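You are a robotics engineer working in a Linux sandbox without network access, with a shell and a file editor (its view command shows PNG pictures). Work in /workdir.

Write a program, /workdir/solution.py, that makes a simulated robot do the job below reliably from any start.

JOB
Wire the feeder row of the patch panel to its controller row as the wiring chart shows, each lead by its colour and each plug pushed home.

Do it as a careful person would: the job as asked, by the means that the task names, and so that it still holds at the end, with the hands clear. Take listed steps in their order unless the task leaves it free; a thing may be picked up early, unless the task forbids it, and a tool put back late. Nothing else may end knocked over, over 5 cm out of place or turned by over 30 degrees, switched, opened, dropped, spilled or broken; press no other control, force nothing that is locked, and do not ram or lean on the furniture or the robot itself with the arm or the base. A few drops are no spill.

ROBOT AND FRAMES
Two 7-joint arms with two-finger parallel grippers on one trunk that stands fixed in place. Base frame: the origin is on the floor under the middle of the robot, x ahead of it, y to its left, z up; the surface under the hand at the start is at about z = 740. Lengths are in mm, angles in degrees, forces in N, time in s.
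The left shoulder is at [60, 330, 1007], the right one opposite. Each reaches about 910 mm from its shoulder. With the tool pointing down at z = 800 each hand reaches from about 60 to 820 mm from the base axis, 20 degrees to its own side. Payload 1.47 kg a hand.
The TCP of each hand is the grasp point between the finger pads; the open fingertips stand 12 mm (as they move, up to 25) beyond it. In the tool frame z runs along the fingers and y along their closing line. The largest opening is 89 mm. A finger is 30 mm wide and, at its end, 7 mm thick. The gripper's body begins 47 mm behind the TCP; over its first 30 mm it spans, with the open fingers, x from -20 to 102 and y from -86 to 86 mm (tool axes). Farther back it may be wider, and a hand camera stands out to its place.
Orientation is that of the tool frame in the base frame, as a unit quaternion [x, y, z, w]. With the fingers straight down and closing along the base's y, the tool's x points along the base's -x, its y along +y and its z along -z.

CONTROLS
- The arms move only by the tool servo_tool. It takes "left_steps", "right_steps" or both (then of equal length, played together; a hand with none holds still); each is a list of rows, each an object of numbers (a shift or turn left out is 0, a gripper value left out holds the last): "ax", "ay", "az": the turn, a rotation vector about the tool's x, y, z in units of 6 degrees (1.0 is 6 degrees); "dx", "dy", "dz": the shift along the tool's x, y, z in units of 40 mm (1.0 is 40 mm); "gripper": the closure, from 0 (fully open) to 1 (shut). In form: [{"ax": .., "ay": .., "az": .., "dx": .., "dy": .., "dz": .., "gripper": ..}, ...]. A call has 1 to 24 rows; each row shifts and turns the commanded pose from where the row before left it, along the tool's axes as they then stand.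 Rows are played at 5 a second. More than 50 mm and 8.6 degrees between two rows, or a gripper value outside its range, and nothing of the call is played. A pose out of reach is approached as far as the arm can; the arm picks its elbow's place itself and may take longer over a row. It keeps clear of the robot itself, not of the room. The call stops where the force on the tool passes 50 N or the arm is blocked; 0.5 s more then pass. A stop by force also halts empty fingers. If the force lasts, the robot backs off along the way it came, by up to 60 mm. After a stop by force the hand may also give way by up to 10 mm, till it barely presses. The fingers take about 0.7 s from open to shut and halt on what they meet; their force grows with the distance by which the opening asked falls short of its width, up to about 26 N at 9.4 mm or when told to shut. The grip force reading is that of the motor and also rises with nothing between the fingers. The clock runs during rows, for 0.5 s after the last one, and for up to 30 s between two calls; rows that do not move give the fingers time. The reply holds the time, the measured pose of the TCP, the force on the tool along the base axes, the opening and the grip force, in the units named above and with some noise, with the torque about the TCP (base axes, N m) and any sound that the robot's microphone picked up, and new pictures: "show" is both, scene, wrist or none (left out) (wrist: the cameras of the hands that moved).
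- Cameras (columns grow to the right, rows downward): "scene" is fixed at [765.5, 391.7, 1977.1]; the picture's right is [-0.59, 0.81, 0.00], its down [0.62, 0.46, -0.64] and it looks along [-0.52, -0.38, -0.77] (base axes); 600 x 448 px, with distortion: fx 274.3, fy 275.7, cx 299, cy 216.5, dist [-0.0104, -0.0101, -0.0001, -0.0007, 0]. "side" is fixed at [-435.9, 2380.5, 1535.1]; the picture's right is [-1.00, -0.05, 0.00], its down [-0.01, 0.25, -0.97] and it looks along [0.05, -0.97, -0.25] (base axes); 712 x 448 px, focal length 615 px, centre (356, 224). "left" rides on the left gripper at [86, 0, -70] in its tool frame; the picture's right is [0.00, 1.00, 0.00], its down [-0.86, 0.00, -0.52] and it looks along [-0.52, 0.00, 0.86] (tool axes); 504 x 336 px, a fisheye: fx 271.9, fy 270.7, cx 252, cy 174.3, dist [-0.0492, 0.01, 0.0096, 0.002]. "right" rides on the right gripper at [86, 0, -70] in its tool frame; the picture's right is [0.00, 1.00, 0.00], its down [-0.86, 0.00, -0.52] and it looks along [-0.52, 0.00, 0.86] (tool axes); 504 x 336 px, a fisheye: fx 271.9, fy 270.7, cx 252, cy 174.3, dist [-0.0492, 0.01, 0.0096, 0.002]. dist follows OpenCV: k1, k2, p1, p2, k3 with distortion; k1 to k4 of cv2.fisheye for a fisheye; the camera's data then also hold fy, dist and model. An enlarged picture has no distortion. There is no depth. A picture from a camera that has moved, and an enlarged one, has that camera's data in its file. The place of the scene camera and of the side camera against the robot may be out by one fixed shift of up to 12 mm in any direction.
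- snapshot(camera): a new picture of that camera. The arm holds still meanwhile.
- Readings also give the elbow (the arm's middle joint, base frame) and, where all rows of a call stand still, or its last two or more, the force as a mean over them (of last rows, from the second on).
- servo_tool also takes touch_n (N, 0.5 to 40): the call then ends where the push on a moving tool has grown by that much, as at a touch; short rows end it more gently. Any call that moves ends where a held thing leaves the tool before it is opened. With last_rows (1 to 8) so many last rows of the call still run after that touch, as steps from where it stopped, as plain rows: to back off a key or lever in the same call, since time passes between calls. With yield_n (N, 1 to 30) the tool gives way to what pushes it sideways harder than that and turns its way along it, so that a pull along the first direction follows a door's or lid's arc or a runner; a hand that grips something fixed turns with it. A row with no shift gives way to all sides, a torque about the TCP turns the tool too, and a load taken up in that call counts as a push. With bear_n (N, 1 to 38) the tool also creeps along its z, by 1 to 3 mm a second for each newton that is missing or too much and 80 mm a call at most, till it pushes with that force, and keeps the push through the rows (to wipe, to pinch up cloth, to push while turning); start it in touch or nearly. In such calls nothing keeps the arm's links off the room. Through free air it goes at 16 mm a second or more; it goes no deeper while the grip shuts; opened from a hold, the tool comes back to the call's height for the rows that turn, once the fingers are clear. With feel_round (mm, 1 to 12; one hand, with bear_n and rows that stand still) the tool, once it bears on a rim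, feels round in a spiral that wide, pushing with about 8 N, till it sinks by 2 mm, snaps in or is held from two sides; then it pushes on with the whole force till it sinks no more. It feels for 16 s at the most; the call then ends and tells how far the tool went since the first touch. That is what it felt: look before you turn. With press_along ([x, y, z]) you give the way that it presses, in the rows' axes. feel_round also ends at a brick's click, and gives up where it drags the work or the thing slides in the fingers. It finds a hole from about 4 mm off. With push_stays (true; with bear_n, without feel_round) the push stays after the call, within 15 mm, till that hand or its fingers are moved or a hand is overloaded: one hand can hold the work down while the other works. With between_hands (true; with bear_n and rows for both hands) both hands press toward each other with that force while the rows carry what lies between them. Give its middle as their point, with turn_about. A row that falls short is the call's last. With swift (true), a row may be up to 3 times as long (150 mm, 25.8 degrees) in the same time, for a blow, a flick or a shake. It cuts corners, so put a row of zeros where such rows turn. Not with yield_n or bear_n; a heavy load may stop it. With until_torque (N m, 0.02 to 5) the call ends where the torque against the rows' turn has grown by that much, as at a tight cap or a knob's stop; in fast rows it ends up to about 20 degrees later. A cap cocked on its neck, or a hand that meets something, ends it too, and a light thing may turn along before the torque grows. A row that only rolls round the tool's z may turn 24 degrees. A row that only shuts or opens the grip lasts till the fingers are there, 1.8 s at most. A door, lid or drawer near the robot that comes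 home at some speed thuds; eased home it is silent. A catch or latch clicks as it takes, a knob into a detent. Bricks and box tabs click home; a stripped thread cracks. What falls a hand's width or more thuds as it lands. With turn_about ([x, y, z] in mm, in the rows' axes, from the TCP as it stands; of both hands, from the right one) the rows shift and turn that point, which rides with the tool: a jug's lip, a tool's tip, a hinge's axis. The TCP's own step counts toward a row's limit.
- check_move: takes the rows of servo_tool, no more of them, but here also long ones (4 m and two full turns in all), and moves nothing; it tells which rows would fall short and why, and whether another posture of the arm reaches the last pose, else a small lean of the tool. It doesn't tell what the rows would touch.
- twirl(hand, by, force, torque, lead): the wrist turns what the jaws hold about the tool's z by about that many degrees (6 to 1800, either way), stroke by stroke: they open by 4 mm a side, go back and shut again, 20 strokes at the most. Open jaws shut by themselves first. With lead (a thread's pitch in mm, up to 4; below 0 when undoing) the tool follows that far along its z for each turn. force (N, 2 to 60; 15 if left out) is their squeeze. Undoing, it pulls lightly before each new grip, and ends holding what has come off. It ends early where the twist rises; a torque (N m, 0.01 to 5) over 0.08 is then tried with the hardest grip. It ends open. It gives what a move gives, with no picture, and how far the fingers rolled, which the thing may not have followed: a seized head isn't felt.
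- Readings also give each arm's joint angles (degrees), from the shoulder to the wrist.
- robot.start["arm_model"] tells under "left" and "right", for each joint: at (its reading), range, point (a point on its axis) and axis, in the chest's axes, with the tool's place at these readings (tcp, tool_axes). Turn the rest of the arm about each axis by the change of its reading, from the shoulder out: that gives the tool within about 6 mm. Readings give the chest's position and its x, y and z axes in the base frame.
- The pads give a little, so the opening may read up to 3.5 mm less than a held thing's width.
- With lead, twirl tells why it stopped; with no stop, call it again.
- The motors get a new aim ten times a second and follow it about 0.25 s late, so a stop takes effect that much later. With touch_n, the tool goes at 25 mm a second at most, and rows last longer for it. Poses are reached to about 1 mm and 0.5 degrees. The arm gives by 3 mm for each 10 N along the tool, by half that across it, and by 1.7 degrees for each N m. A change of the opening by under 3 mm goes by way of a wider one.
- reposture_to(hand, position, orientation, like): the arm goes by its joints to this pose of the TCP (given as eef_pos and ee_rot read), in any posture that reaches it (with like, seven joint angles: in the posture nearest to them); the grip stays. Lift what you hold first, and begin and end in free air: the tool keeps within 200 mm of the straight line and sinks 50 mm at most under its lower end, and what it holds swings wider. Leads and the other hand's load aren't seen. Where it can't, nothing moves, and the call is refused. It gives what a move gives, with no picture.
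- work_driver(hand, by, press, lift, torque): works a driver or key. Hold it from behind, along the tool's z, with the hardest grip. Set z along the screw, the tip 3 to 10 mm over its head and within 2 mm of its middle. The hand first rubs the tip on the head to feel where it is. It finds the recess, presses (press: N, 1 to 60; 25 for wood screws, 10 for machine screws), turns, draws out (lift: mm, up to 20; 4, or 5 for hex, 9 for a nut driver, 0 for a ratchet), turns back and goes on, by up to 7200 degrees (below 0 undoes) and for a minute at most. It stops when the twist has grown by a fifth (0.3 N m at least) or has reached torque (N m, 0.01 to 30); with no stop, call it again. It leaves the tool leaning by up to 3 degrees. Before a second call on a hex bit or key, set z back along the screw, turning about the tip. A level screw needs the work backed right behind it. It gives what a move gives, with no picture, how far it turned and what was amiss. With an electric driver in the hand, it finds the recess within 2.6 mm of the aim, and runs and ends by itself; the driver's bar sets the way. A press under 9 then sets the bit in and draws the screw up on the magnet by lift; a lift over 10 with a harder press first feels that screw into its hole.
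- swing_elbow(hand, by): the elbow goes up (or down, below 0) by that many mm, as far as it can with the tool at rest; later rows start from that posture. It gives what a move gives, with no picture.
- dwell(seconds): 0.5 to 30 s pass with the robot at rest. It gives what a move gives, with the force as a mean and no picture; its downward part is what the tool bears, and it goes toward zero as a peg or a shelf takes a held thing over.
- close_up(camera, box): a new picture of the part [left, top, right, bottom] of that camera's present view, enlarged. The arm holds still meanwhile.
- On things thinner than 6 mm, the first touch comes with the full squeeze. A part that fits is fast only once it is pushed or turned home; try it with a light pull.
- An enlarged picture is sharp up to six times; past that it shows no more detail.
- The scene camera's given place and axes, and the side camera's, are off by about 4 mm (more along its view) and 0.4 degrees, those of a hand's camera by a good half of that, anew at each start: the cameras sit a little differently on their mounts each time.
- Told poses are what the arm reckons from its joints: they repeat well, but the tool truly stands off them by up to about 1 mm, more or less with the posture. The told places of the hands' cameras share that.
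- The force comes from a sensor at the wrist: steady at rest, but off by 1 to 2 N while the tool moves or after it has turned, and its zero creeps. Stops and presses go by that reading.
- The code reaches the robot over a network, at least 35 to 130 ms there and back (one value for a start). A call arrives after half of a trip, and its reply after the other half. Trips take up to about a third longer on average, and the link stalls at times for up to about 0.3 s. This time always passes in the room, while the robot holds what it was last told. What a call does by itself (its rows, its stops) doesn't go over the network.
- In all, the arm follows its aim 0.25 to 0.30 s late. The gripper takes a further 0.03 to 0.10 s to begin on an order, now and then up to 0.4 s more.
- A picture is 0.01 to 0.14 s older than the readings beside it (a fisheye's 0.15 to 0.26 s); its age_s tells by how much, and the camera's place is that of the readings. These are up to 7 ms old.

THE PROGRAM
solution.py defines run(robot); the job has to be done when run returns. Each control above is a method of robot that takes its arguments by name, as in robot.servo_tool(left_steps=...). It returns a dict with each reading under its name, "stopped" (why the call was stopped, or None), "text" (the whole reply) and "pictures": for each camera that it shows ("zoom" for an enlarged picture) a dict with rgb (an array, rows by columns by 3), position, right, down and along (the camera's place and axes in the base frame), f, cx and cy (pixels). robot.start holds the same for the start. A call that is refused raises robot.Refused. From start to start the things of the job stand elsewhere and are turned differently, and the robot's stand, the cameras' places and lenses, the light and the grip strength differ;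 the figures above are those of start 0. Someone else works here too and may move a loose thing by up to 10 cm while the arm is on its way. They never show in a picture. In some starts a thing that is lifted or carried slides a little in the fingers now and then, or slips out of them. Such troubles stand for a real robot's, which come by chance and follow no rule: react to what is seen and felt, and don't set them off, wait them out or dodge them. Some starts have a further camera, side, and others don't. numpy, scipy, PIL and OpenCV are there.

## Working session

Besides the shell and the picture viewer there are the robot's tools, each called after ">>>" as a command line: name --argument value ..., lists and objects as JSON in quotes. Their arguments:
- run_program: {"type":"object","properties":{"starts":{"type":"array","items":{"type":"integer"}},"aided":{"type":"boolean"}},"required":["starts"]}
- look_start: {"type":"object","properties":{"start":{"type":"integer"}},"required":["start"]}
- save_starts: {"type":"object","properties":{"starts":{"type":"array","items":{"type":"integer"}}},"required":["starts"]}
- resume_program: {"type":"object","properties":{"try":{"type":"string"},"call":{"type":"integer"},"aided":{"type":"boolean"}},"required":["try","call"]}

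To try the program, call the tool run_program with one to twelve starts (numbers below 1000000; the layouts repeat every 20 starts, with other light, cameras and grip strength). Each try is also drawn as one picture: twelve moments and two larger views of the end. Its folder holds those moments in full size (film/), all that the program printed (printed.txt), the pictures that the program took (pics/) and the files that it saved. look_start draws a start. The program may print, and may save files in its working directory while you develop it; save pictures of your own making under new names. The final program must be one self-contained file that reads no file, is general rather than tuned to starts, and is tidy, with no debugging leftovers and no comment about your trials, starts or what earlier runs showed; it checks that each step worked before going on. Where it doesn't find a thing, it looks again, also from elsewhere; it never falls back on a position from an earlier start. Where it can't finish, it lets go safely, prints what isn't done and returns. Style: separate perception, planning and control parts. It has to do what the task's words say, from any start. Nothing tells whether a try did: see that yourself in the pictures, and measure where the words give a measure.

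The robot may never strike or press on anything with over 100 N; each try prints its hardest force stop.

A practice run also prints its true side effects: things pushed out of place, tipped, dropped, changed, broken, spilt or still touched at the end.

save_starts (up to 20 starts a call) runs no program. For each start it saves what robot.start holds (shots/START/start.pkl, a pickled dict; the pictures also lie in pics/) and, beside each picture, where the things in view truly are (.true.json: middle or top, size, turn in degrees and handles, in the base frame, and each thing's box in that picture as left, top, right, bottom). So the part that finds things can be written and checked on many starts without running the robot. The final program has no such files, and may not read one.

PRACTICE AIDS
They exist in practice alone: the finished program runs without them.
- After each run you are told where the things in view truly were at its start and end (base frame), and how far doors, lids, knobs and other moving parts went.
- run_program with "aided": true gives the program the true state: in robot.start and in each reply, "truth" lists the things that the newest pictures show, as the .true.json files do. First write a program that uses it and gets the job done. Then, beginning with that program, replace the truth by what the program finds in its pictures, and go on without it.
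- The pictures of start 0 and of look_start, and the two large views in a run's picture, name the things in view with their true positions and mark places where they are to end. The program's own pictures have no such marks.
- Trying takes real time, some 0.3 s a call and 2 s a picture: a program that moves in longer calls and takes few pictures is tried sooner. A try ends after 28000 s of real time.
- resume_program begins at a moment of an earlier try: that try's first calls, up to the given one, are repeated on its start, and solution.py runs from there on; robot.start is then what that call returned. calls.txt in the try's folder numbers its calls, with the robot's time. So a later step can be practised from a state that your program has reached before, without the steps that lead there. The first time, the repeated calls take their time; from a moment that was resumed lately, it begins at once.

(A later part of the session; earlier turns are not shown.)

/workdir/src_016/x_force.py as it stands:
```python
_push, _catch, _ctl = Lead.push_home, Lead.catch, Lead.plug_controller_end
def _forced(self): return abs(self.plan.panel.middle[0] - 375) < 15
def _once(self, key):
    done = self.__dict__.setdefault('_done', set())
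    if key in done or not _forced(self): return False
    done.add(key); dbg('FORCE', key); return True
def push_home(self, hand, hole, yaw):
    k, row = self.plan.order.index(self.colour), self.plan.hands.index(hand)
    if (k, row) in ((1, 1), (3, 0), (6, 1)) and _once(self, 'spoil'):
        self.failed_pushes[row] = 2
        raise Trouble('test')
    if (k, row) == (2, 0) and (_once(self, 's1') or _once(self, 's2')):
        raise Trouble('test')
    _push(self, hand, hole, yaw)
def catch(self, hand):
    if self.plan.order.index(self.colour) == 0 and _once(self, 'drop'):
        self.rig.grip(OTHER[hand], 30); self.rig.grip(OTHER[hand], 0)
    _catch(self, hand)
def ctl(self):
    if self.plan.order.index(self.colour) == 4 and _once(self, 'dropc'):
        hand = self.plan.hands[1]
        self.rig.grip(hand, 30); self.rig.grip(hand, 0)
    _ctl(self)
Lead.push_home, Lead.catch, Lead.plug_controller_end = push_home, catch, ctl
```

```bash
cd /workdir && cat src/h_job.py; cat src/z_dev.py src/x_force.py src/x_lim.py; grep ^final runs/021_*/dev.txt
```

```text
# --------------------------------------------------------------------------------------
# The job
# --------------------------------------------------------------------------------------

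STEPS_PER_LEAD = 40
HANGER_TURNS = (0, 60, 120, 30, 180, 90, 150)
SEATING_PUSH = 12.0  # N
MOST_PUSH = 23.0  # N; beyond it a plug slides in the fingers
STIFFNESS = 2.8  # N for each mm that the arm gives
HOME_GAP = 1.5


def park(rig, hand):
    """Takes an empty hand up and out of the way."""
    pose = rig.pose(hand)
    if np.linalg.norm(pose.position - PARKING[hand].position) < 10:
        return
    path = [pose.shifted((980 - pose.position[2]) * UP)] if pose.position[2] < 960 else []
    rig.move({hand: path + [PARKING[hand]]}, step=45)
    rig.straighten(hand, PARKING[hand])


def look_for_panel(rig):
    for hand, place in (("left", (520, 80, 1130)), ("right", (480, -120, 1130)), ("left", (620, 150, 1160))):
        park(rig, OTHER[hand])
        rig.go({hand: Pose.placing(CAMERA_IN_TOOL, place, 0)}, step=45, settle=True, openings={hand: FULL_OPENING})
        panel = find_panel(rig.look(hand))
        if panel is not None:
            return panel
    raise Trouble("the panel was not found")


def measure_panel(rig, panel):
    """Measures the panel, and with it how both cameras sit and how they see colours."""
    views = []
    for distance in (260, 220):
        for hand in HANDS:
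            park(rig, OTHER[hand])
            for yaw, pitch in ((0, 25), (0, -10), (80, 0), (-50, 10)):
                rig.move({hand: viewpoint(panel.middle, distance, SIDE[hand] * yaw, pitch)}, step=45, settle=True,
                         openings={hand: FULL_OPENING})
                views.append((hand, rig.look(hand)))
        fitted = calibrate(views, panel)
        if fitted is not None:
            panel, mounts = fitted
            for hand, lens in rig.lenses.items():
                lens.mount = mounts[hand]
                lens.gain = white_balance([view for owner, view in views if owner == hand], panel)
            dbg('panel', panel.middle, panel.yaw, mounts)
            return panel
    raise Trouble("the sockets could not be measured")


def look_at_chart(rig, panel):
    for hand, place, pitch in (("right", (90, 0, 330), 66), ("right", (60, 0, 360), 58), ("left", (110, 0, 340), 62)):
        park(rig, OTHER[hand])
        rig.move({hand: Pose.placing(CAMERA_IN_TOOL, panel.place(place), 0, pitch)}, step=45, settle=True)
        chart = read_chart(rig.look(hand), panel)
        if chart is not None:
            dbg('chart', chart)
            return chart
    raise Trouble("the chart could not be read")


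class Table:
    """Finds leads that lie about."""

    def __init__(self, rig, plan):
        self.rig, self.plan = rig, plan
        self.views = []

    def scan(self, round_number=0):
        self.views = []
        for poses in self.plan.overviews(round_number):
            self.rig.move(poses, step=45, settle=True, openings=dict.fromkeys(HANDS, FULL_OPENING))
            self.views += [self.rig.look(hand) for hand in HANDS]

    def candidates(self, views, colour):
        found = [item for view in views for item in find_lying(view, colour, self.plan.panel, self.plan.chart)]
        return sorted(found, key=lambda item: -item[0])

    def confirm(self, hand, colour, plug, least=0.65):
        """The plug and the clutter round it as an enlarged picture shows them, or None if it is no plug."""
        view = self.rig.look_at(hand, plug.ends, 22)
        plug, support = refine_lying(view, colour, plug, self.plan.panel.level_under(plug.middle))
        dbg('confirm', plug, round(support, 2), round(clutter(view, plug, colour), 2))
        return (plug, clutter(view, plug, colour)) if support > least else None

    def inspect(self, colour, place):
        hand = "left" if place[1] > 0 else "right"
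        park(self.rig, OTHER[hand])
        self.rig.move({hand: self.plan.within_reach(hand, viewpoint(place, 260, 0, 15))}, step=45, settle=True,
                      openings={hand: FULL_OPENING})
        near = [plug for _, plug in self.candidates([self.rig.look(hand)], colour)
                if np.linalg.norm(plug.middle - place) < 220]
        return [seen for seen in (self.confirm(hand, colour, plug) for plug in near[:3]) if seen is not None]

    def find(self, colour):
        """The plugs of a lead, each with the clutter round it."""
        for round_number in range(4):
            if round_number:
                for hand in HANDS:
                    park(self.rig, hand)
                self.scan(round_number - 1)
            visited = []
            for score, plug in self.candidates(self.views, colour):
                if len(visited) < 3 and all(np.linalg.norm(plug.middle - place) > 80 for place in visited):
                    dbg('candidate', colour, round(score, 2), plug)
                    visited.append(plug.middle)
                    plugs = self.inspect(colour, plug.middle)
                    if plugs:
                        return plugs
        raise Trouble("it was not found")


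class Lead:
    """Takes one lead from the table to its two sockets."""

    def __init__(self, rig, plan, table, colour):
        self.rig, self.plan, self.table, self.colour = rig, plan, table, colour
        self.grips = {}
        self.spoilt_grips = set()
        self.seated = set()
        self.tried_picks = []
        self.missed_catches = 0
        self.failed_pushes = [0, 0]

    def wire(self):
        """Works on the lead till both plugs are home. Tells whether they are."""
        for _ in range(STEPS_PER_LEAD):
            try:
                self.next_step()
            except Trouble as trouble:
                print(f"{self.colour} lead: {trouble}")
                self.regroup()
            if len(self.seated) == 2:
                return True
        self.lay_down()
        return False

    def next_step(self):
        awkward = [hand for hand, grip in self.grips.items() if hand in self.spoilt_grips or not can_go_home(grip)]
        dbg('STEP', self.colour, self.seated, self.grips, awkward)
        if self.seated:
            if self.grips and not awkward:
                self.plug_controller_end()
            else:
                self.unplug_feeder_end()
        elif not self.grips:
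            self.pick_up()
        elif len(self.grips) == 1:
            self.hang()
        elif awkward:
            self.let_hang(min(awkward, key=lambda hand: self.rig.pose(hand).position[2]))
        else:
            self.plug_feeder_end()

    def regroup(self):
        """Takes the hands that hold no plug out of the way."""
        for hand in HANDS:
            if hand not in self.grips or not self.rig.holds_plug(hand):
                self.withdraw(hand)

    def withdraw(self, hand):
        self.grips.pop(hand, None)
        if self.rig.opening(hand) < 24:
            self.rig.grip(hand, 26)
        pose = self.rig.pose(hand)
        if pose.position[2] < self.plan.panel.top + 120:
            self.rig.move({hand: pose.shifted(-70 * pose.axes[:, 2])}, step=20)
        park(self.rig, hand)

    def lay_down(self):
        """Puts whatever is held on the table behind the panel, and clears the hands."""
        rig, plan = self.rig, self.plan
        if self.grips:
            paths = {}
            for hand, grip in self.grips.items():
                if self.seated:
                    paths[hand] = [plan.waiting(self.colour, grip, height) for height in (100, 5 - PANEL_HEIGHT)]
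                else:
                    paths[hand] = [plan.at_station(hand, facing_of(grip), 100, height, 0) for height in (190, -35)]
            rig.move({hand: path[0] for hand, path in paths.items()}, step=20)
            rig.move({hand: path[1] for hand, path in paths.items()}, step=5, touch_n=6)
        for hand in HANDS:
            self.withdraw(hand)

    def close_on(self, hand, grip):
        self.rig.grip(hand, 0)
        if not self.rig.holds_plug(hand):
            raise Trouble(f"the {hand} fingers closed to {self.rig.opening(hand):.0f} mm, not on a plug")
        self.grips[hand] = grip
        self.spoilt_grips.discard(hand)

    def check_held(self):
        for hand in self.grips:
            if not self.rig.holds_plug(hand):
                raise Trouble(f"the plug slipped from the {hand} hand")

    def check_grip(self, hand, also=()):
        """Looks how the plug sits in the fingers now. Returns the picture and how well the plug shows in it."""
        self.check_held()
        pose = self.rig.pose(hand)
        view = self.rig.look_at(hand, [*self.grips[hand].in_base(pose).ends, *also])
        grip, support = refine_held(view, self.grips[hand], pose)
        dbg('held', hand, grip.middle, round(lean_of(grip), 1), 'tip', grip.tip, round(support, 2))
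        if support > 0.5:
            self.grips[hand] = grip
        return view, support

    # From the table to both hands

    def choose_pick(self):
        seen = self.table.find(self.colour)[:2]
        picks = [pick for (plug, mess), (partner, _) in zip(seen, seen[::-1])
                 for pick in self.plan.picks(plug, mess, partner)]
        if not picks:
            raise Trouble("it lies out of reach")
        best = min(picks, key=lambda pick: pick.cost + sum(
            0.4 + 0.2 * (pick[1:3] == old[1:3]) for old in self.tried_picks
            if np.linalg.norm(pick.plug.middle - old.plug.middle) < 12))
        dbg('pick', *best[1:], [round(p.cost, 2) for p in picks])
        self.tried_picks.append(best)
        return best

    def pick_up(self):
        rig, plan = self.rig, self.plan
        _, hand, facing, plug = self.choose_pick()
        park(rig, OTHER[hand])
        pose = plan.over_plug(hand, facing, plug)
        rig.go({hand: [plan.within_reach(hand, pose.shifted(200 * UP)), pose.shifted(85 * UP)]}, step=45, settle=True,
               openings={hand: FULL_OPENING})
        seen = self.table.confirm(hand, self.colour, plug, 0.5)
        if seen is None:
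            raise Trouble("its plug is no longer where it was seen")
        pose = plan.over_plug(hand, np.sign(seen[0].axis @ heading(pose.yaw)), seen[0])
        for _ in range(4):
            rig.go({hand: pose.shifted(24 * UP)}, step=20, openings={hand: PICK_OPENING})
            rig.move({hand: pose}, step=4, touch_n=7)
            if rig.pose(hand).position[2] < pose.position[2] + 4:
                self.close_on(hand, seen[0].in_tool(rig.pose(hand)))
                return
            rig.shove_aside(hand)
            rig.go({hand: pose.shifted(24 * UP)}, step=20)
        raise Trouble("something lies in the fingers' way")

    def hang(self):
        """Hangs the lead at the station, and takes its free plug with the other hand.

        A bowed cable can lie against that hand and keep the plug from it, so after a miss the lead is turned.
        """
        (holder, grip), = self.grips.items()
        goal = self.plan.hanger(holder, grip, HANGER_TURNS[self.missed_catches % len(HANGER_TURNS)])
        if not self.rig.is_at(holder, goal):
            self.rig.go({holder: self.plan.way_to_station(holder, self.rig.pose(holder), goal)}, step=25)
        self.catch(OTHER[holder])

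    def let_hang(self, hand):
        """Lowers the plug in this hand to the station and lets it hang from the other one, to be taken anew."""
        rig, plan, keeper = self.rig, self.plan, OTHER[hand]
        facing = facing_of(self.grips[hand])
        paths = {hand: [plan.at_station(hand, facing, 25, 25, LEAN)], keeper: [plan.hanger(keeper, self.grips[keeper])]}
        if rig.pose(hand).position[2] > rig.pose(keeper).position[2] - 100:
            for each, path in paths.items():
                path.insert(0, plan.at_station(each, facing_of(self.grips[each]), 90, 115, 15))
        rig.go(paths, step=25)
        self.check_held()
        rig.grip(hand, 50)
        del self.grips[hand]
        if facing < 0:
            rig.go({hand: [plan.at_station(hand, way, 150, 105, LEAN) for way in (-1, 1)]})
        if self.missed_catches:
            self.withdraw(hand)

    def follow(self, hand, plug):
        """The hanging plug as enlarged pictures show it once it is still, or None if it swings out of them."""
        for _ in range(6):
            before = plug
            plug, support = refine_hanging(self.rig.look_at(hand, plug.ends, 24), self.colour, plug)
            dbg('  zoom', plug, round(support, 2))
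            if support < 0.45:
                break
            if np.linalg.norm(plug.middle - before.middle) < 2.5:
                return plug
            self.rig.wait(0.6)
        return None

    def watch(self, hand):
        """The hanging plug, once it hangs still."""
        rig, plan = self.rig, self.plan
        for shift in ((0, 0, 20), (0, 0, 75), (30, 40 * SIDE[hand], 30)):
            rig.go({hand: plan.watching(hand, plan.station + shift)}, settle=True, openings={hand: FULL_OPENING})
            for _ in range(3):
                self.check_held()
                plug = find_hanging(rig.look(hand), self.colour, plan.station + shift)
                dbg('hanging', plug)
                plug = plug and self.follow(hand, plug)
                if plug:
                    return plug
                rig.wait(2)
        raise Trouble("its free plug was not seen hanging")

    def catch(self, hand):
        rig, plan, back = self.rig, self.plan, np.array([0.0, SIDE[hand], 0.0])
        self.missed_catches += 1
        plug = self.watch(hand)
        if abs(plug.axis @ back) > 0.42:
            raise Trouble("its free plug hangs at a bad slant")
        rig.go({hand: plan.catching(hand, plug).shifted(45 * back)}, step=25, settle=True, openings={hand: 44})
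        closer, support = refine_hanging(rig.look_at(hand, plug.ends, 20), self.colour, plug, 3.0)
        dbg('  near', closer, round(support, 2))
        if support > 0.5:
            plug = Plug(closer.middle, plug.axis)
        rig.go({hand: plan.catching(hand, plug)}, step=12, settle=True)
        self.close_on(hand, GOOD_GRIP)
        if self.check_grip(hand)[1] < 0.5:
            self.spoilt_grips.add(hand)
        elif can_go_home(self.grips[hand]):
            self.missed_catches = 0

    # From both hands into the sockets

    def plug_feeder_end(self):
        hand = self.plan.hands[FEEDER]
        if self.plan.panel.distance(self.rig.pose(hand).position) > 0:
            self.rig.go(self.plan.way_to_panel(self.colour, self.grips), step=30, settle=True)
        self.plug_in(FEEDER)

    def plug_controller_end(self):
        hand = self.plan.hands[CONTROLLER]
        self.rig.go({hand: [self.plan.over_socket(self.colour, CONTROLLER, self.grips[hand], height * UP)
                            for height in (100, 60)]}, step=25, settle=True)
        self.plug_in(CONTROLLER)

    def plug_in(self, row):
        """Brushes other cables off the socket and pushes the plug home, or else draws it out again."""
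        rig, plan, hand = self.rig, self.plan, self.plan.hands[row]
< truncated lines 340-380 >
...hole(hand)
            dbg('felt', round(self.depth(hand), 1), rig.force(hand) - unloaded, rig.pose(hand).to_base(grip.tip) - hole)
            if self.depth(hand) < 3.5:
                raise Trouble("a pin did not find its hole")
        for _ in range(12):
            load, pose = rig.force(hand) - unloaded, rig.pose(hand)
            if rig.heard("snap", since) and load[2] > SEATING_PUSH:
                gap = gap_under(rig.look_at(hand, [hole - 4 * UP, hole + 44 * UP]), hole, pose)
                dbg('gap', round(gap, 2), 1)
                if gap < HOME_GAP:
                    return
            if load[2] > MOST_PUSH - 2 or self.depth(hand) > 20:
                break
            stride = min(4.0 if self.depth(hand) < 6.5 else 2.5, (MOST_PUSH - load[2]) / STIFFNESS)
            goal = pose.shifted(0.15 * load * [1, 1, 0] - stride * UP)
            sticks = load[2] > SEATING_PUSH and self.depth(hand) < 12.5 and not rig.heard("snap", since)
            rig.move({hand: [goal, *rocking(goal, hole - 5 * UP)] if sticks else goal}, step=1.5, settle=sticks)
            dbg('pushed', round(self.depth(hand), 1), rig.force(hand) - unloaded, rig.pose(hand).to_base(grip.tip) - hole, rig.sounds[since:])
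        raise Trouble("a plug would not go home")

    def unplug_feeder_end(self):
        """Takes the feeder plug out again, so that the lead can be hung and its other plug taken anew."""
        rig, plan = self.rig, self.plan
        (hand, other), yaw = plan.hands, plan.yaw(FEEDER)
        if other in self.grips:
            rig.go({other: plan.waiting(self.colour, self.grips[other], 130)}, step=25)
        pose = round_plug(Plug(plan.socket(self.colour, FEEDER) + BARREL_FACE * UP, -UP), yaw)
        back = pose.shifted(40 * heading(yaw))
        rig.go({hand: [back.shifted(150 * UP), back.shifted(5 * UP)]}, openings={hand: 30})
        rig.go({hand: pose}, step=8, settle=True)
        self.close_on(hand, GOOD_GRIP)
        rig.move({hand: pose.shifted(25 * UP)}, step=3)
        if not rig.holds_plug(hand):
            raise Trouble("the feeder plug did not come out")
        self.seated.clear()
        rig.go({hand: pose.shifted(140 * UP)}, step=25, settle=True)
        self.check_grip(hand)


def check_wiring(rig, plan):
    """The colours of the leads that are not seen in both their sockets, from whichever side."""
    missing = {(colour, row) for colour in plan.order for row in (FEEDER, CONTROLLER)}
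    for hand, ahead, aside in (("left", 90, 60), ("right", 90, -60), ("right", 20, 0), ("left", 150, 0)):
        if missing:
            park(rig, OTHER[hand])
            pose = Pose.placing(CAMERA_IN_TOOL, plan.panel.place((ahead, aside, 330)), 0, 10)
            rig.move({hand: pose}, step=45, settle=True, openings={hand: FULL_OPENING})
            missing &= missing_plugs(rig.look(hand), plan.panel, plan.chart)
    return {colour for colour, _ in missing}


def wire_panel(rig):
    """Does the job. Returns what is left undone."""
    panel = measure_panel(rig, look_for_panel(rig))
    plan = Plan(panel, look_at_chart(rig, panel), rig.shoulders)
    table = Table(rig, plan)
    for hand in HANDS:
        park(rig, hand)
    table.scan()
    failed = {colour for colour in plan.order if not Lead(rig, plan, table, colour).wire()}
    return [f"the {colour} lead" for colour in sorted(failed | check_wiring(rig, plan))]


def run(robot):
    rig = Rig(robot)
    for hand in HANDS:
        if not rig.straighten(hand, PARKING[hand]):
            park(rig, hand)
    try:
        undone = wire_panel(rig)
    except Trouble as trouble:
        undone = [f"the wiring, as {trouble}"]
    for hand in HANDS:
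        park(rig, hand)
    print("not done: " + ", ".join(undone) if undone else "all leads are plugged home")


# ---- development only ----
import pickle, time as _time
np.set_printoptions(suppress=True, precision=2, linewidth=200)
_print = print
_log = open('dev.txt', 'w', buffering=1)
def dbg(*a): _print(*a, file=_log)
def print(*a):
    dbg('>>', *a)
    if a[0].startswith(('not done', 'all')): _print(*a)
class Spy:
    """Wraps the robot: logs each call and records truth beside each picture."""
    def __init__(s, robot):
        s._r = robot; s.start = robot.start; s.Refused = robot.Refused; s.n = 0; s.log = []
    def __getattr__(s, name):
        f = getattr(s._r, name)
        def call(**kw):
            s.n += 1
            try: l = f(**kw)
            except s.Refused as e:
                dbg(f'  #{s.n} {name} REFUSED {e}'); raise
            if name in ('snapshot', 'close_up'):
                dbg(f"  #{s.n} {name} {kw.get('camera')} {kw.get('box', '')}")
            elif name != 'check_move':
                hs = [h for h in HANDS if h + '_steps' in kw or kw.get('hand') == h]
                opt = {k: v for k, v in kw.items() if k in ('touch_n', 'bear_n', 'feel_round', 'seconds')}
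                for h in hs or [None]:
                    if h: dbg(f"  #{s.n} t={l['time']} {name[:5]} {h[0].upper()} n={len(kw.get(h + '_steps', []))} {opt or ''} p={l[h + '_eef_pos']} F={l[h + '_wrist_force']} op={l[h + '_opening']} J={[round(v) for v in l[h + '_joint angles']]}")
                    else: dbg(f"  #{s.n} t={l['time']} {name} {opt}")
                extra = [x for x in l['text'].split('\n') if x.strip() and not x.startswith(('left_', 'right_', 'time', 'chest', 'left joints', 'right joints'))]
                if extra: dbg('      ', extra)
            s.log.append((s.n, name, {k: v for k, v in kw.items() if not k.endswith('_steps')}, {k: v for k, v in l.items() if k != 'pictures'}))
            if s.n % 20 == 0: s.dump()
            return l
        return call
    def dump(s): pickle.dump(s.log, open('log.pkl', 'wb'))
_run = run
def run(robot):
    spy = Spy(robot)
    try: _run(spy)
    except Exception:
        import traceback; dbg(traceback.format_exc()); _print('CRASH', traceback.format_exc().splitlines()[-1])
    finally: spy.dump()
_catch = Lead.catch
def _forced(self): return abs(self.plan.panel.middle[0] - 375) < 15
def _once(self, key):
    done = self.__dict__.setdefault('_done', set())
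    if key in done or not _forced(self): return False
    done.add(key); dbg('FORCE', key); return True
def catch(self, hand):
    if self.plan.order.index(self.colour) in (0, 2, 4, 6) and _once(self, 'drop'):
        self.rig.grip(OTHER[hand], 30); self.rig.grip(OTHER[hand], 0)
    _catch(self, hand)
Lead.catch = catch

runs/021_start101/dev.txt:final {('red', 0): 1.0, ('red', 1): 0.84, ('orange', 0): 1.0, ('orange', 1): 0.16, ('yellow', 0): 0.59, ('yellow', 1): 1.0, ('green', 0): 1.0, ('green', 1): 1.0, ('blue', 0): 1.0, ('blue', 1): 1.0, ('purple', 0): 1.0, ('purple', 1): 1.0, ('white', 0): 0.99, ('white', 1): 0.04}
runs/021_start101/dev.txt:final {('red', 0): 1.0, ('red', 1): 1.0, ('orange', 0): 0.77, ('orange', 1): 0.95, ('yellow', 0): 1.0, ('yellow', 1): 1.0, ('green', 0): 0.13, ('green', 1): 0.99, ('blue', 0): 1.0, ('blue', 1): 1.0, ('purple', 0): 0.53, ('purple', 1): 1.0, ('white', 0): 0.96, ('white', 1): 0.03}
runs/021_start101/dev.txt:final {('red', 0): 0.69, ('red', 1): 0.95, ('orange', 0): 1.0, ('orange', 1): 0.97, ('yellow', 0): 0.66, ('yellow', 1): 1.0, ('green', 0): 0.04, ('green', 1): 1.0, ('blue', 0): 1.0, ('blue', 1): 1.0, ('purple', 0): 0.25, ('purple', 1): 1.0, ('white', 0): 1.0, ('white', 1): 0.95}
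runs/021_start103/dev.txt:final {('red', 0): 0.7, ('red', 1): 0.98, ('orange', 0): 1.0, ('orange', 1): 1.0, ('yellow', 0): 0.89, ('yellow', 1): 1.0, ('green', 0): 1.0, ('green', 1): 0.85, ('blue', 0): 1.0, ('blue', 1): 1.0, ('purple', 0): 1.0, ('purple', 1): 1.0, ('white', 0): 0.94, ('white', 1): 1.0}
runs/021_start105/dev.txt:final {('red', 0): 1.0, ('red', 1): 0.99, ('orange', 0): 1.0, ('orange', 1): 1.0, ('yellow', 0): 0.3, ('yellow', 1): 1.0, ('green', 0): 1.0, ('green', 1): 1.0, ('blue', 0): 0.99, ('blue', 1): 1.0, ('purple', 0): 0.95, ('purple', 1): 1.0, ('white', 0): 1.0, ('white', 1): 1.0}
runs/021_start105/dev.txt:final {('red', 0): 0.03, ('red', 1): 1.0, ('orange', 0): 1.0, ('orange', 1): 0.99, ('yellow', 0): 1.0, ('yellow', 1): 1.0, ('green', 0): 1.0, ('green', 1): 0.72, ('blue', 0): 0.83, ('blue', 1): 1.0, ('purple', 0): 0.96, ('purple', 1): 1.0, ('white', 0): 1.0, ('white', 1): 1.0}
runs/021_start108/dev.txt:final {('red', 0): 1.0, ('red', 1): 0.94, ('orange', 0): 1.0, ('orange', 1): 1.0, ('yellow', 0): 0.0, ('yellow', 1): 1.0, ('green', 0): 0.34, ('green', 1): 1.0, ('blue', 0): 0.99, ('blue', 1): 1.0, ('purple', 0): 0.66, ('purple', 1): 1.0, ('white', 0): 0.94, ('white', 1): 1.0}
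runs/021_start108/dev.txt:final {('red', 0): 0.96, ('red', 1): 1.0, ('orange', 0): 1.0, ('orange', 1): 1.0, ('yellow', 0): 0.72, ('yellow', 1): 1.0, ('green', 0): 0.97, ('green', 1): 0.95, ('blue', 0): 1.0, ('blue', 1): 1.0, ('purple', 0): 1.0, ('purple', 1): 1.0, ('white', 0): 1.0, ('white', 1): 1.0}
runs/021_start109/dev.txt:final {('red', 0): 1.0, ('red', 1): 0.97, ('orange', 0): 1.0, ('orange', 1): 1.0, ('yellow', 0): 0.27, ('yellow', 1): 1.0, ('green', 0): 0.0, ('green', 1): 1.0, ('blue', 0): 1.0, ('blue', 1): 1.0, ('purple', 0): 0.95, ('purple', 1): 1.0, ('white', 0): 0.7, ('white', 1): 1.0}
runs/021_start109/dev.txt:final {('red', 0): 1.0, ('red', 1): 1.0, ('orange', 0): 1.0, ('orange', 1): 1.0, ('yellow', 0): 1.0, ('yellow', 1): 0.08, ('green', 0): 0.97, ('green', 1): 0.93, ('blue', 0): 0.99, ('blue', 1): 1.0, ('purple', 0): 0.96, ('purple', 1): 1.0, ('white', 0): 0.84, ('white', 1): 0.99}
runs/021_start112/dev.txt:final {('red', 0): 1.0, ('red', 1): 0.99, ('orange', 0): 1.0, ('orange', 1): 1.0, ('yellow', 0): 1.0, ('yellow', 1): 1.0, ('green', 0): 1.0, ('green', 1): 1.0, ('blue', 0): 0.96, ('blue', 1): 1.0, ('purple', 0): 0.0, ('purple', 1): 0.0, ('white', 0): 0.0, ('white', 1): 0.0}
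runs/021_start112/dev.txt:final {('red', 0): 1.0, ('red', 1): 1.0, ('orange', 0): 0.07, ('orange', 1): 1.0, ('yellow', 0): 1.0, ('yellow', 1): 1.0, ('green', 0): 0.0, ('green', 1): 0.95, ('blue', 0): 0.99, ('blue', 1): 1.0, ('purple', 0): 0.0, ('purple', 1): 0.0, ('white', 0): 0.31, ('white', 1): 0.0}
runs/021_start112/dev.txt:final {('red', 0): 0.94, ('red', 1): 0.99, ('orange', 0): 1.0, ('orange', 1): 0.93, ('yellow', 0): 1.0, ('yellow', 1): 1.0, ('green', 0): 0.0, ('green', 1): 1.0, ('blue', 0): 0.98, ('blue', 1): 1.0, ('purple', 0): 0.0, ('purple', 1): 0.0, ('white', 0): 0.27, ('white', 1): 0.95}
runs/021_start112/dev.txt:final {('red', 0): 0.72, ('red', 1): 0.98, ('orange', 0): 0.99, ('orange', 1): 1.0, ('yellow', 0): 1.0, ('yellow', 1): 1.0, ('green', 0): 0.98, ('green', 1): 0.98, ('blue', 0): 0.97, ('blue', 1): 0.99, ('purple', 0): 0.0, ('purple', 1): 0.0, ('white', 0): 0.07, ('white', 1): 0.63}
runs/021_start113/dev.txt:final {('red', 0): 1.0, ('red', 1): 0.93, ('orange', 0): 1.0, ('orange', 1): 1.0, ('yellow', 0): 1.0, ('yellow', 1): 1.0, ('green', 0): 1.0, ('green', 1): 1.0, ('blue', 0): 1.0, ('blue', 1): 1.0, ('purple', 0): 0.83, ('purple', 1): 1.0, ('white', 0): 0.49, ('white', 1): 1.0}
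runs/021_start114/dev.txt:final {('red', 0): 0.91, ('red', 1): 0.9, ('orange', 0): 1.0, ('orange', 1): 1.0, ('yellow', 0): 0.05, ('yellow', 1): 1.0, ('green', 0): 0.98, ('green', 1): 0.99, ('blue', 0): 1.0, ('blue', 1): 0.38, ('purple', 0): 1.0, ('purple', 1): 1.0, ('white', 0): 0.89, ('white', 1): 1.0}
runs/021_start114/dev.txt:final {('red', 0): 1.0, ('red', 1): 1.0, ('orange', 0): 1.0, ('orange', 1): 1.0, ('yellow', 0): 0.34, ('yellow', 1): 1.0, ('green', 0): 0.36, ('green', 1): 0.96, ('blue', 0): 0.85, ('blue', 1): 0.76, ('purple', 0): 1.0, ('purple', 1): 1.0, ('white', 0): 0.19, ('white', 1): 1.0}
runs/021_start114/dev.txt:final {('red', 0): 0.01, ('red', 1): 1.0, ('orange', 0): 1.0, ('orange', 1): 1.0, ('yellow', 0): 0.16, ('yellow', 1): 1.0, ('green', 0): 0.99, ('green', 1): 0.14, ('blue', 0): 1.0, ('blue', 1): 0.6, ('purple', 0): 1.0, ('purple', 1): 1.0, ('white', 0): 0.94, ('white', 1): 1.0}
runs/021_start114/dev.txt:final {('red', 0): 1.0, ('red', 1): 0.97, ('orange', 0): 1.0, ('orange', 1): 1.0, ('yellow', 0): 1.0, ('yellow', 1): 0.98, ('green', 0): 0.21, ('green', 1): 0.9, ('blue', 0): 0.95, ('blue', 1): 1.0, ('purple', 0): 1.0, ('purple', 1): 1.0, ('white', 0): 0.73, ('white', 1): 1.0}
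runs/021_start115/dev.txt:final {('red', 0): 1.0, ('red', 1): 0.8, ('orange', 0): 1.0, ('orange', 1): 1.0, ('yellow', 0): 0.81, ('yellow', 1): 1.0, ('green', 0): 0.55, ('green', 1): 0.02, ('blue', 0): 1.0, ('blue', 1): 1.0, ('purple', 0): 0.96, ('purple', 1): 1.0, ('white', 0): 0.63, ('white', 1): 1.0}
runs/021_start115/dev.txt:final {('red', 0): 1.0, ('red', 1): 1.0, ('orange', 0): 1.0, ('orange', 1): 1.0, ('yellow', 0): 0.96, ('yellow', 1): 1.0, ('green', 0): 0.1, ('green', 1): 0.3, ('blue', 0): 0.12, ('blue', 1): 1.0, ('purple', 0): 0.46, ('purple', 1): 1.0, ('white', 0): 0.22, ('white', 1): 0.96}
runs/021_start115/dev.txt:final {('red', 0): 0.99, ('red', 1): 0.99, ('orange', 0): 1.0, ('orange', 1): 1.0, ('yellow', 0): 1.0, ('yellow', 1): 1.0, ('green', 0): 0.84, ('green', 1): 1.0, ('blue', 0): 1.0, ('blue', 1): 0.98, ('purple', 0): 1.0, ('purple', 1): 1.0, ('white', 0): 0.83, ('white', 1): 0.99}
runs/021_start116/dev.txt:final {('red', 0): 1.0, ('red', 1): 0.98, ('orange', 0): 1.0, ('orange', 1): 0.67, ('yellow', 0): 1.0, ('yellow', 1): 0.99, ('green', 0): 0.7, ('green', 1): 1.0, ('blue', 0): 1.0, ('blue', 1): 1.0, ('purple', 0): 0.42, ('purple', 1): 1.0, ('white', 0): 0.56, ('white', 1): 0.64}
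runs/021_start118/dev.txt:final {('red', 0): 1.0, ('red', 1): 0.88, ('orange', 0): 0.6, ('orange', 1): 1.0, ('yellow', 0): 1.0, ('yellow', 1): 1.0, ('green', 0): 0.98, ('green', 1): 1.0, ('blue', 0): 1.0, ('blue', 1): 1.0, ('purple', 0): 0.04, ('purple', 1): 1.0, ('white', 0): 0.97, ('white', 1): 1.0}
runs/021_start118/dev.txt:final {('red', 0): 1.0, ('red', 1): 1.0, ('orange', 0): 1.0, ('orange', 1): 1.0, ('yellow', 0): 0.51, ('yellow', 1): 1.0, ('green', 0): 0.95, ('green', 1): 0.88, ('blue', 0): 1.0, ('blue', 1): 1.0, ('purple', 0): 0.49, ('purple', 1): 1.0, ('white', 0): 0.39, ('white', 1): 1.0}
runs/021_start119/dev.txt:final {('red', 0): 1.0, ('red', 1): 0.78, ('orange', 0): 1.0, ('orange', 1): 1.0, ('yellow', 0): 1.0, ('yellow', 1): 1.0, ('green', 0): 0.95, ('green', 1): 1.0, ('blue', 0): 1.0, ('blue', 1): 1.0, ('purple', 0): 1.0, ('purple', 1): 1.0, ('white', 0): 0.58, ('white', 1): 0.12}
runs/021_start119/dev.txt:final {('red', 0): 0.63, ('red', 1): 1.0, ('orange', 0): 0.15, ('orange', 1): 1.0, ('yellow', 0): 1.0, ('yellow', 1): 1.0, ('green', 0): 0.15, ('green', 1): 1.0, ('blue', 0): 1.0, ('blue', 1): 1.0, ('purple', 0): 0.99, ('purple', 1): 1.0, ('white', 0): 0.0, ('white', 1): 0.0}
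runs/021_start119/dev.txt:final {('red', 0): 1.0, ('red', 1): 1.0, ('orange', 0): 1.0, ('orange', 1): 1.0, ('yellow', 0): 1.0, ('yellow', 1): 1.0, ('green', 0): 0.06, ('green', 1): 1.0, ('blue', 0): 1.0, ('blue', 1): 1.0, ('purple', 0): 0.32, ('purple', 1): 1.0, ('white', 0): 0.99, ('white', 1): 0.76}
```

```bash
cd /workdir && sed -n 332,386p src/h_job.py; ls runs/021_start112 runs/021_start112/pics | head -30; ls runs/021_start112/pics | tail -8; grep -n "STEP purple" runs/021_start112/dev.txt | head -20
```

```text
        hand = self.plan.hands[CONTROLLER]
        self.rig.go({hand: [self.plan.over_socket(self.colour, CONTROLLER, self.grips[hand], height * UP)
                            for height in (100, 60)]}, step=25, settle=True)
        self.plug_in(CONTROLLER)

    def plug_in(self, row):
        """Brushes other cables off the socket and pushes the plug home, or else draws it out again."""
        rig, plan, hand = self.rig, self.plan, self.plan.hands[row]
        socket, yaw = plan.socket(self.colour, row), plan.yaw(row)
        self.check_grip(hand)
        if not can_go_home(self.grips[hand]):
            return
        way = [plan.over_socket(self.colour, row, self.grips[hand], offset)
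               for offset in plan.sweep(row, self.failed_pushes[row])]
        try:
            rig.go({hand: way}, step=13, settle=True)
            view, _ = self.check_grip(hand, [socket - 9 * heading(yaw), socket + 9 * heading(yaw)])
            self.push_home(hand, locate_socket(view, socket), yaw)
        except Trouble:
            self.draw_out(row)
            raise
        self.seated.add(row)
        self.withdraw(hand)

    def draw_out(self, row):
        """Lifts a plug that did not go home, and judges whether it has to be gripped anew."""
        rig, hand = self.rig, self.plan.hands[row]
        self.failed_pushes[row] += 1
        self.check_held()
        pose = rig.pose(hand)
        rig.move({hand: pose.shifted(25 * UP)}, step=4)
        rig.move({hand: pose.shifted(110 * UP)}, step=25, settle=True)
        if self.check_grip(hand)[1] < 0.7 or self.failed_pushes[row] % 3 == 0:
            self.spoilt_grips.add(hand)

    def depth(self, hand):
        """How far the held plug's tip is below the panel's top."""
        return self.plan.panel.top - self.rig.pose(hand).to_base(self.grips[hand].tip)[2]

    def push_home(self, hand, hole, yaw):
        """Pushes the plug into the hole under it, till its catch is heard and its barrel is seen on the panel."""
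        rig, grip, since = self.rig, self.grips[hand], len(self.rig.sounds)
        dbg('hole', hole - self.plan.panel.sockets.reshape(-1, 3)[np.linalg.norm(self.plan.panel.sockets.reshape(-1, 3) - hole, axis=1).argmin()])
        rig.go({hand: upright(grip, hole + 3 * UP, yaw)}, settle=True)
        unloaded = rig.force(hand)
        rig.move({hand: upright(grip, hole - 8 * UP, yaw)}, step=1.5, touch_n=9)
        dbg('entered', round(self.depth(hand), 1), rig.force(hand) - unloaded, rig.pose(hand).to_base(grip.tip) - hole)
        if self.depth(hand) < 3.5:
            rig.feel_for_hole(hand)
            dbg('felt', round(self.depth(hand), 1), rig.force(hand) - unloaded, rig.pose(hand).to_base(grip.tip) - hole)
            if self.depth(hand) < 3.5:
                raise Trouble("a pin did not find its hole")
        for _ in range(12):
            load, pose = rig.force(hand) - unloaded, rig.pose(hand)
            if rig.heard("snap", since) and load[2] > SEATING_PUSH:
runs/021_start112:
calls.txt
dev.txt
film
film.png
log.pkl
pics
printed.txt
solution.py

runs/021_start112/pics:
000_left.json
000_left.png
000_right.json
000_right.png
000_scene.json
000_scene.png
000_side.json
000_side.png
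005_left.json
005_left.png
007_left.json
007_left.png
010_left.json
010_left.png
013_left.json
013_left.png
016_left.json
016_left.png
021_right.json
884_left.json
884_left.png
888_right.json
888_right.png
890_right.json
890_right.png
894_left.json
894_left.png
169:STEP purple set() {} []
184:STEP purple set() {'left': Plug(middle=array([-0.26,  0.68, 22.18]), axis=array([ 1.  , -0.01, -0.06]))} ['left']
201:STEP purple set() {'left': Plug(middle=array([-0.26,  0.68, 22.18]), axis=array([ 1.  , -0.01, -0.06])), 'right': Plug(middle=array([ 4.25,  1.23, 23.9 ]), axis=array([0.59, 0.01, 0.81]))} ['left']
205:STEP purple set() {'right': Plug(middle=array([ 4.25,  1.23, 23.9 ]), axis=array([0.59, 0.01, 0.81]))} []
221:STEP purple set() {'right': Plug(middle=array([ 4.25,  1.23, 23.9 ]), axis=array([0.59, 0.01, 0.81])), 'left': Plug(middle=array([ 3.22,  0.27, 23.47]), axis=array([ 0.6 , -0.01,  0.8 ]))} []
252:STEP purple {0} {'right': Plug(middle=array([ 4.25,  1.23, 23.9 ]), axis=array([0.59, 0.01, 0.81]))} []
290:STEP purple {0} {'right': Plug(middle=array([-3.67,  2.26, 26.39]), axis=array([ 0.6 , -0.01,  0.8 ]))} []
318:STEP purple {0} {'right': Plug(middle=array([-3.03,  2.04, 25.29]), axis=array([ 0.57, -0.01,  0.82]))} ['right']
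321:STEP purple {0} {'right': Plug(middle=array([-3.03,  2.04, 25.29]), axis=array([ 0.57, -0.01,  0.82]))} ['right']
332:STEP purple {0} {'right': Plug(middle=array([-3.03,  2.04, 25.29]), axis=array([ 0.57, -0.01,  0.82]))} ['right']
342:STEP purple {0} {'right': Plug(middle=array([-3.03,  2.04, 25.29]), axis=array([ 0.57, -0.01,  0.82]))} ['right']
352:STEP purple {0} {'right': Plug(middle=array([-3.03,  2.04, 25.29]), axis=array([ 0.57, -0.01,  0.82]))} ['right']
362:STEP purple {0} {'right': Plug(middle=array([-3.03,  2.04, 25.29]), axis=array([ 0.57, -0.01,  0.82]))} ['right']
372:STEP purple {0} {'right': Plug(middle=array([-3.03,  2.04, 25.29]), axis=array([ 0.57, -0.01,  0.82]))} ['right']
382:STEP purple {0} {'right': Plug(middle=array([-3.03,  2.04, 25.29]), axis=array([ 0.57, -0.01,  0.82]))} ['right']
392:STEP purple {0} {'right': Plug(middle=array([-3.03,  2.04, 25.29]), axis=array([ 0.57, -0.01,  0.82]))} ['right']
402:STEP purple {0} {'right': Plug(middle=array([-3.03,  2.04, 25.29]), axis=array([ 0.57, -0.01,  0.82]))} ['right']
412:STEP purple {0} {'right': Plug(middle=array([-3.03,  2.04, 25.29]), axis=array([ 0.57, -0.01,  0.82]))} ['right']
422:STEP purple {0} {'right': Plug(middle=array([-3.03,  2.04, 25.29]), axis=array([ 0.57, -0.01,  0.82]))} ['right']
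432:STEP purple {0} {'right': Plug(middle=array([-3.03,  2.04, 25.29]), axis=array([ 0.57, -0.01,  0.82]))} ['right']
```

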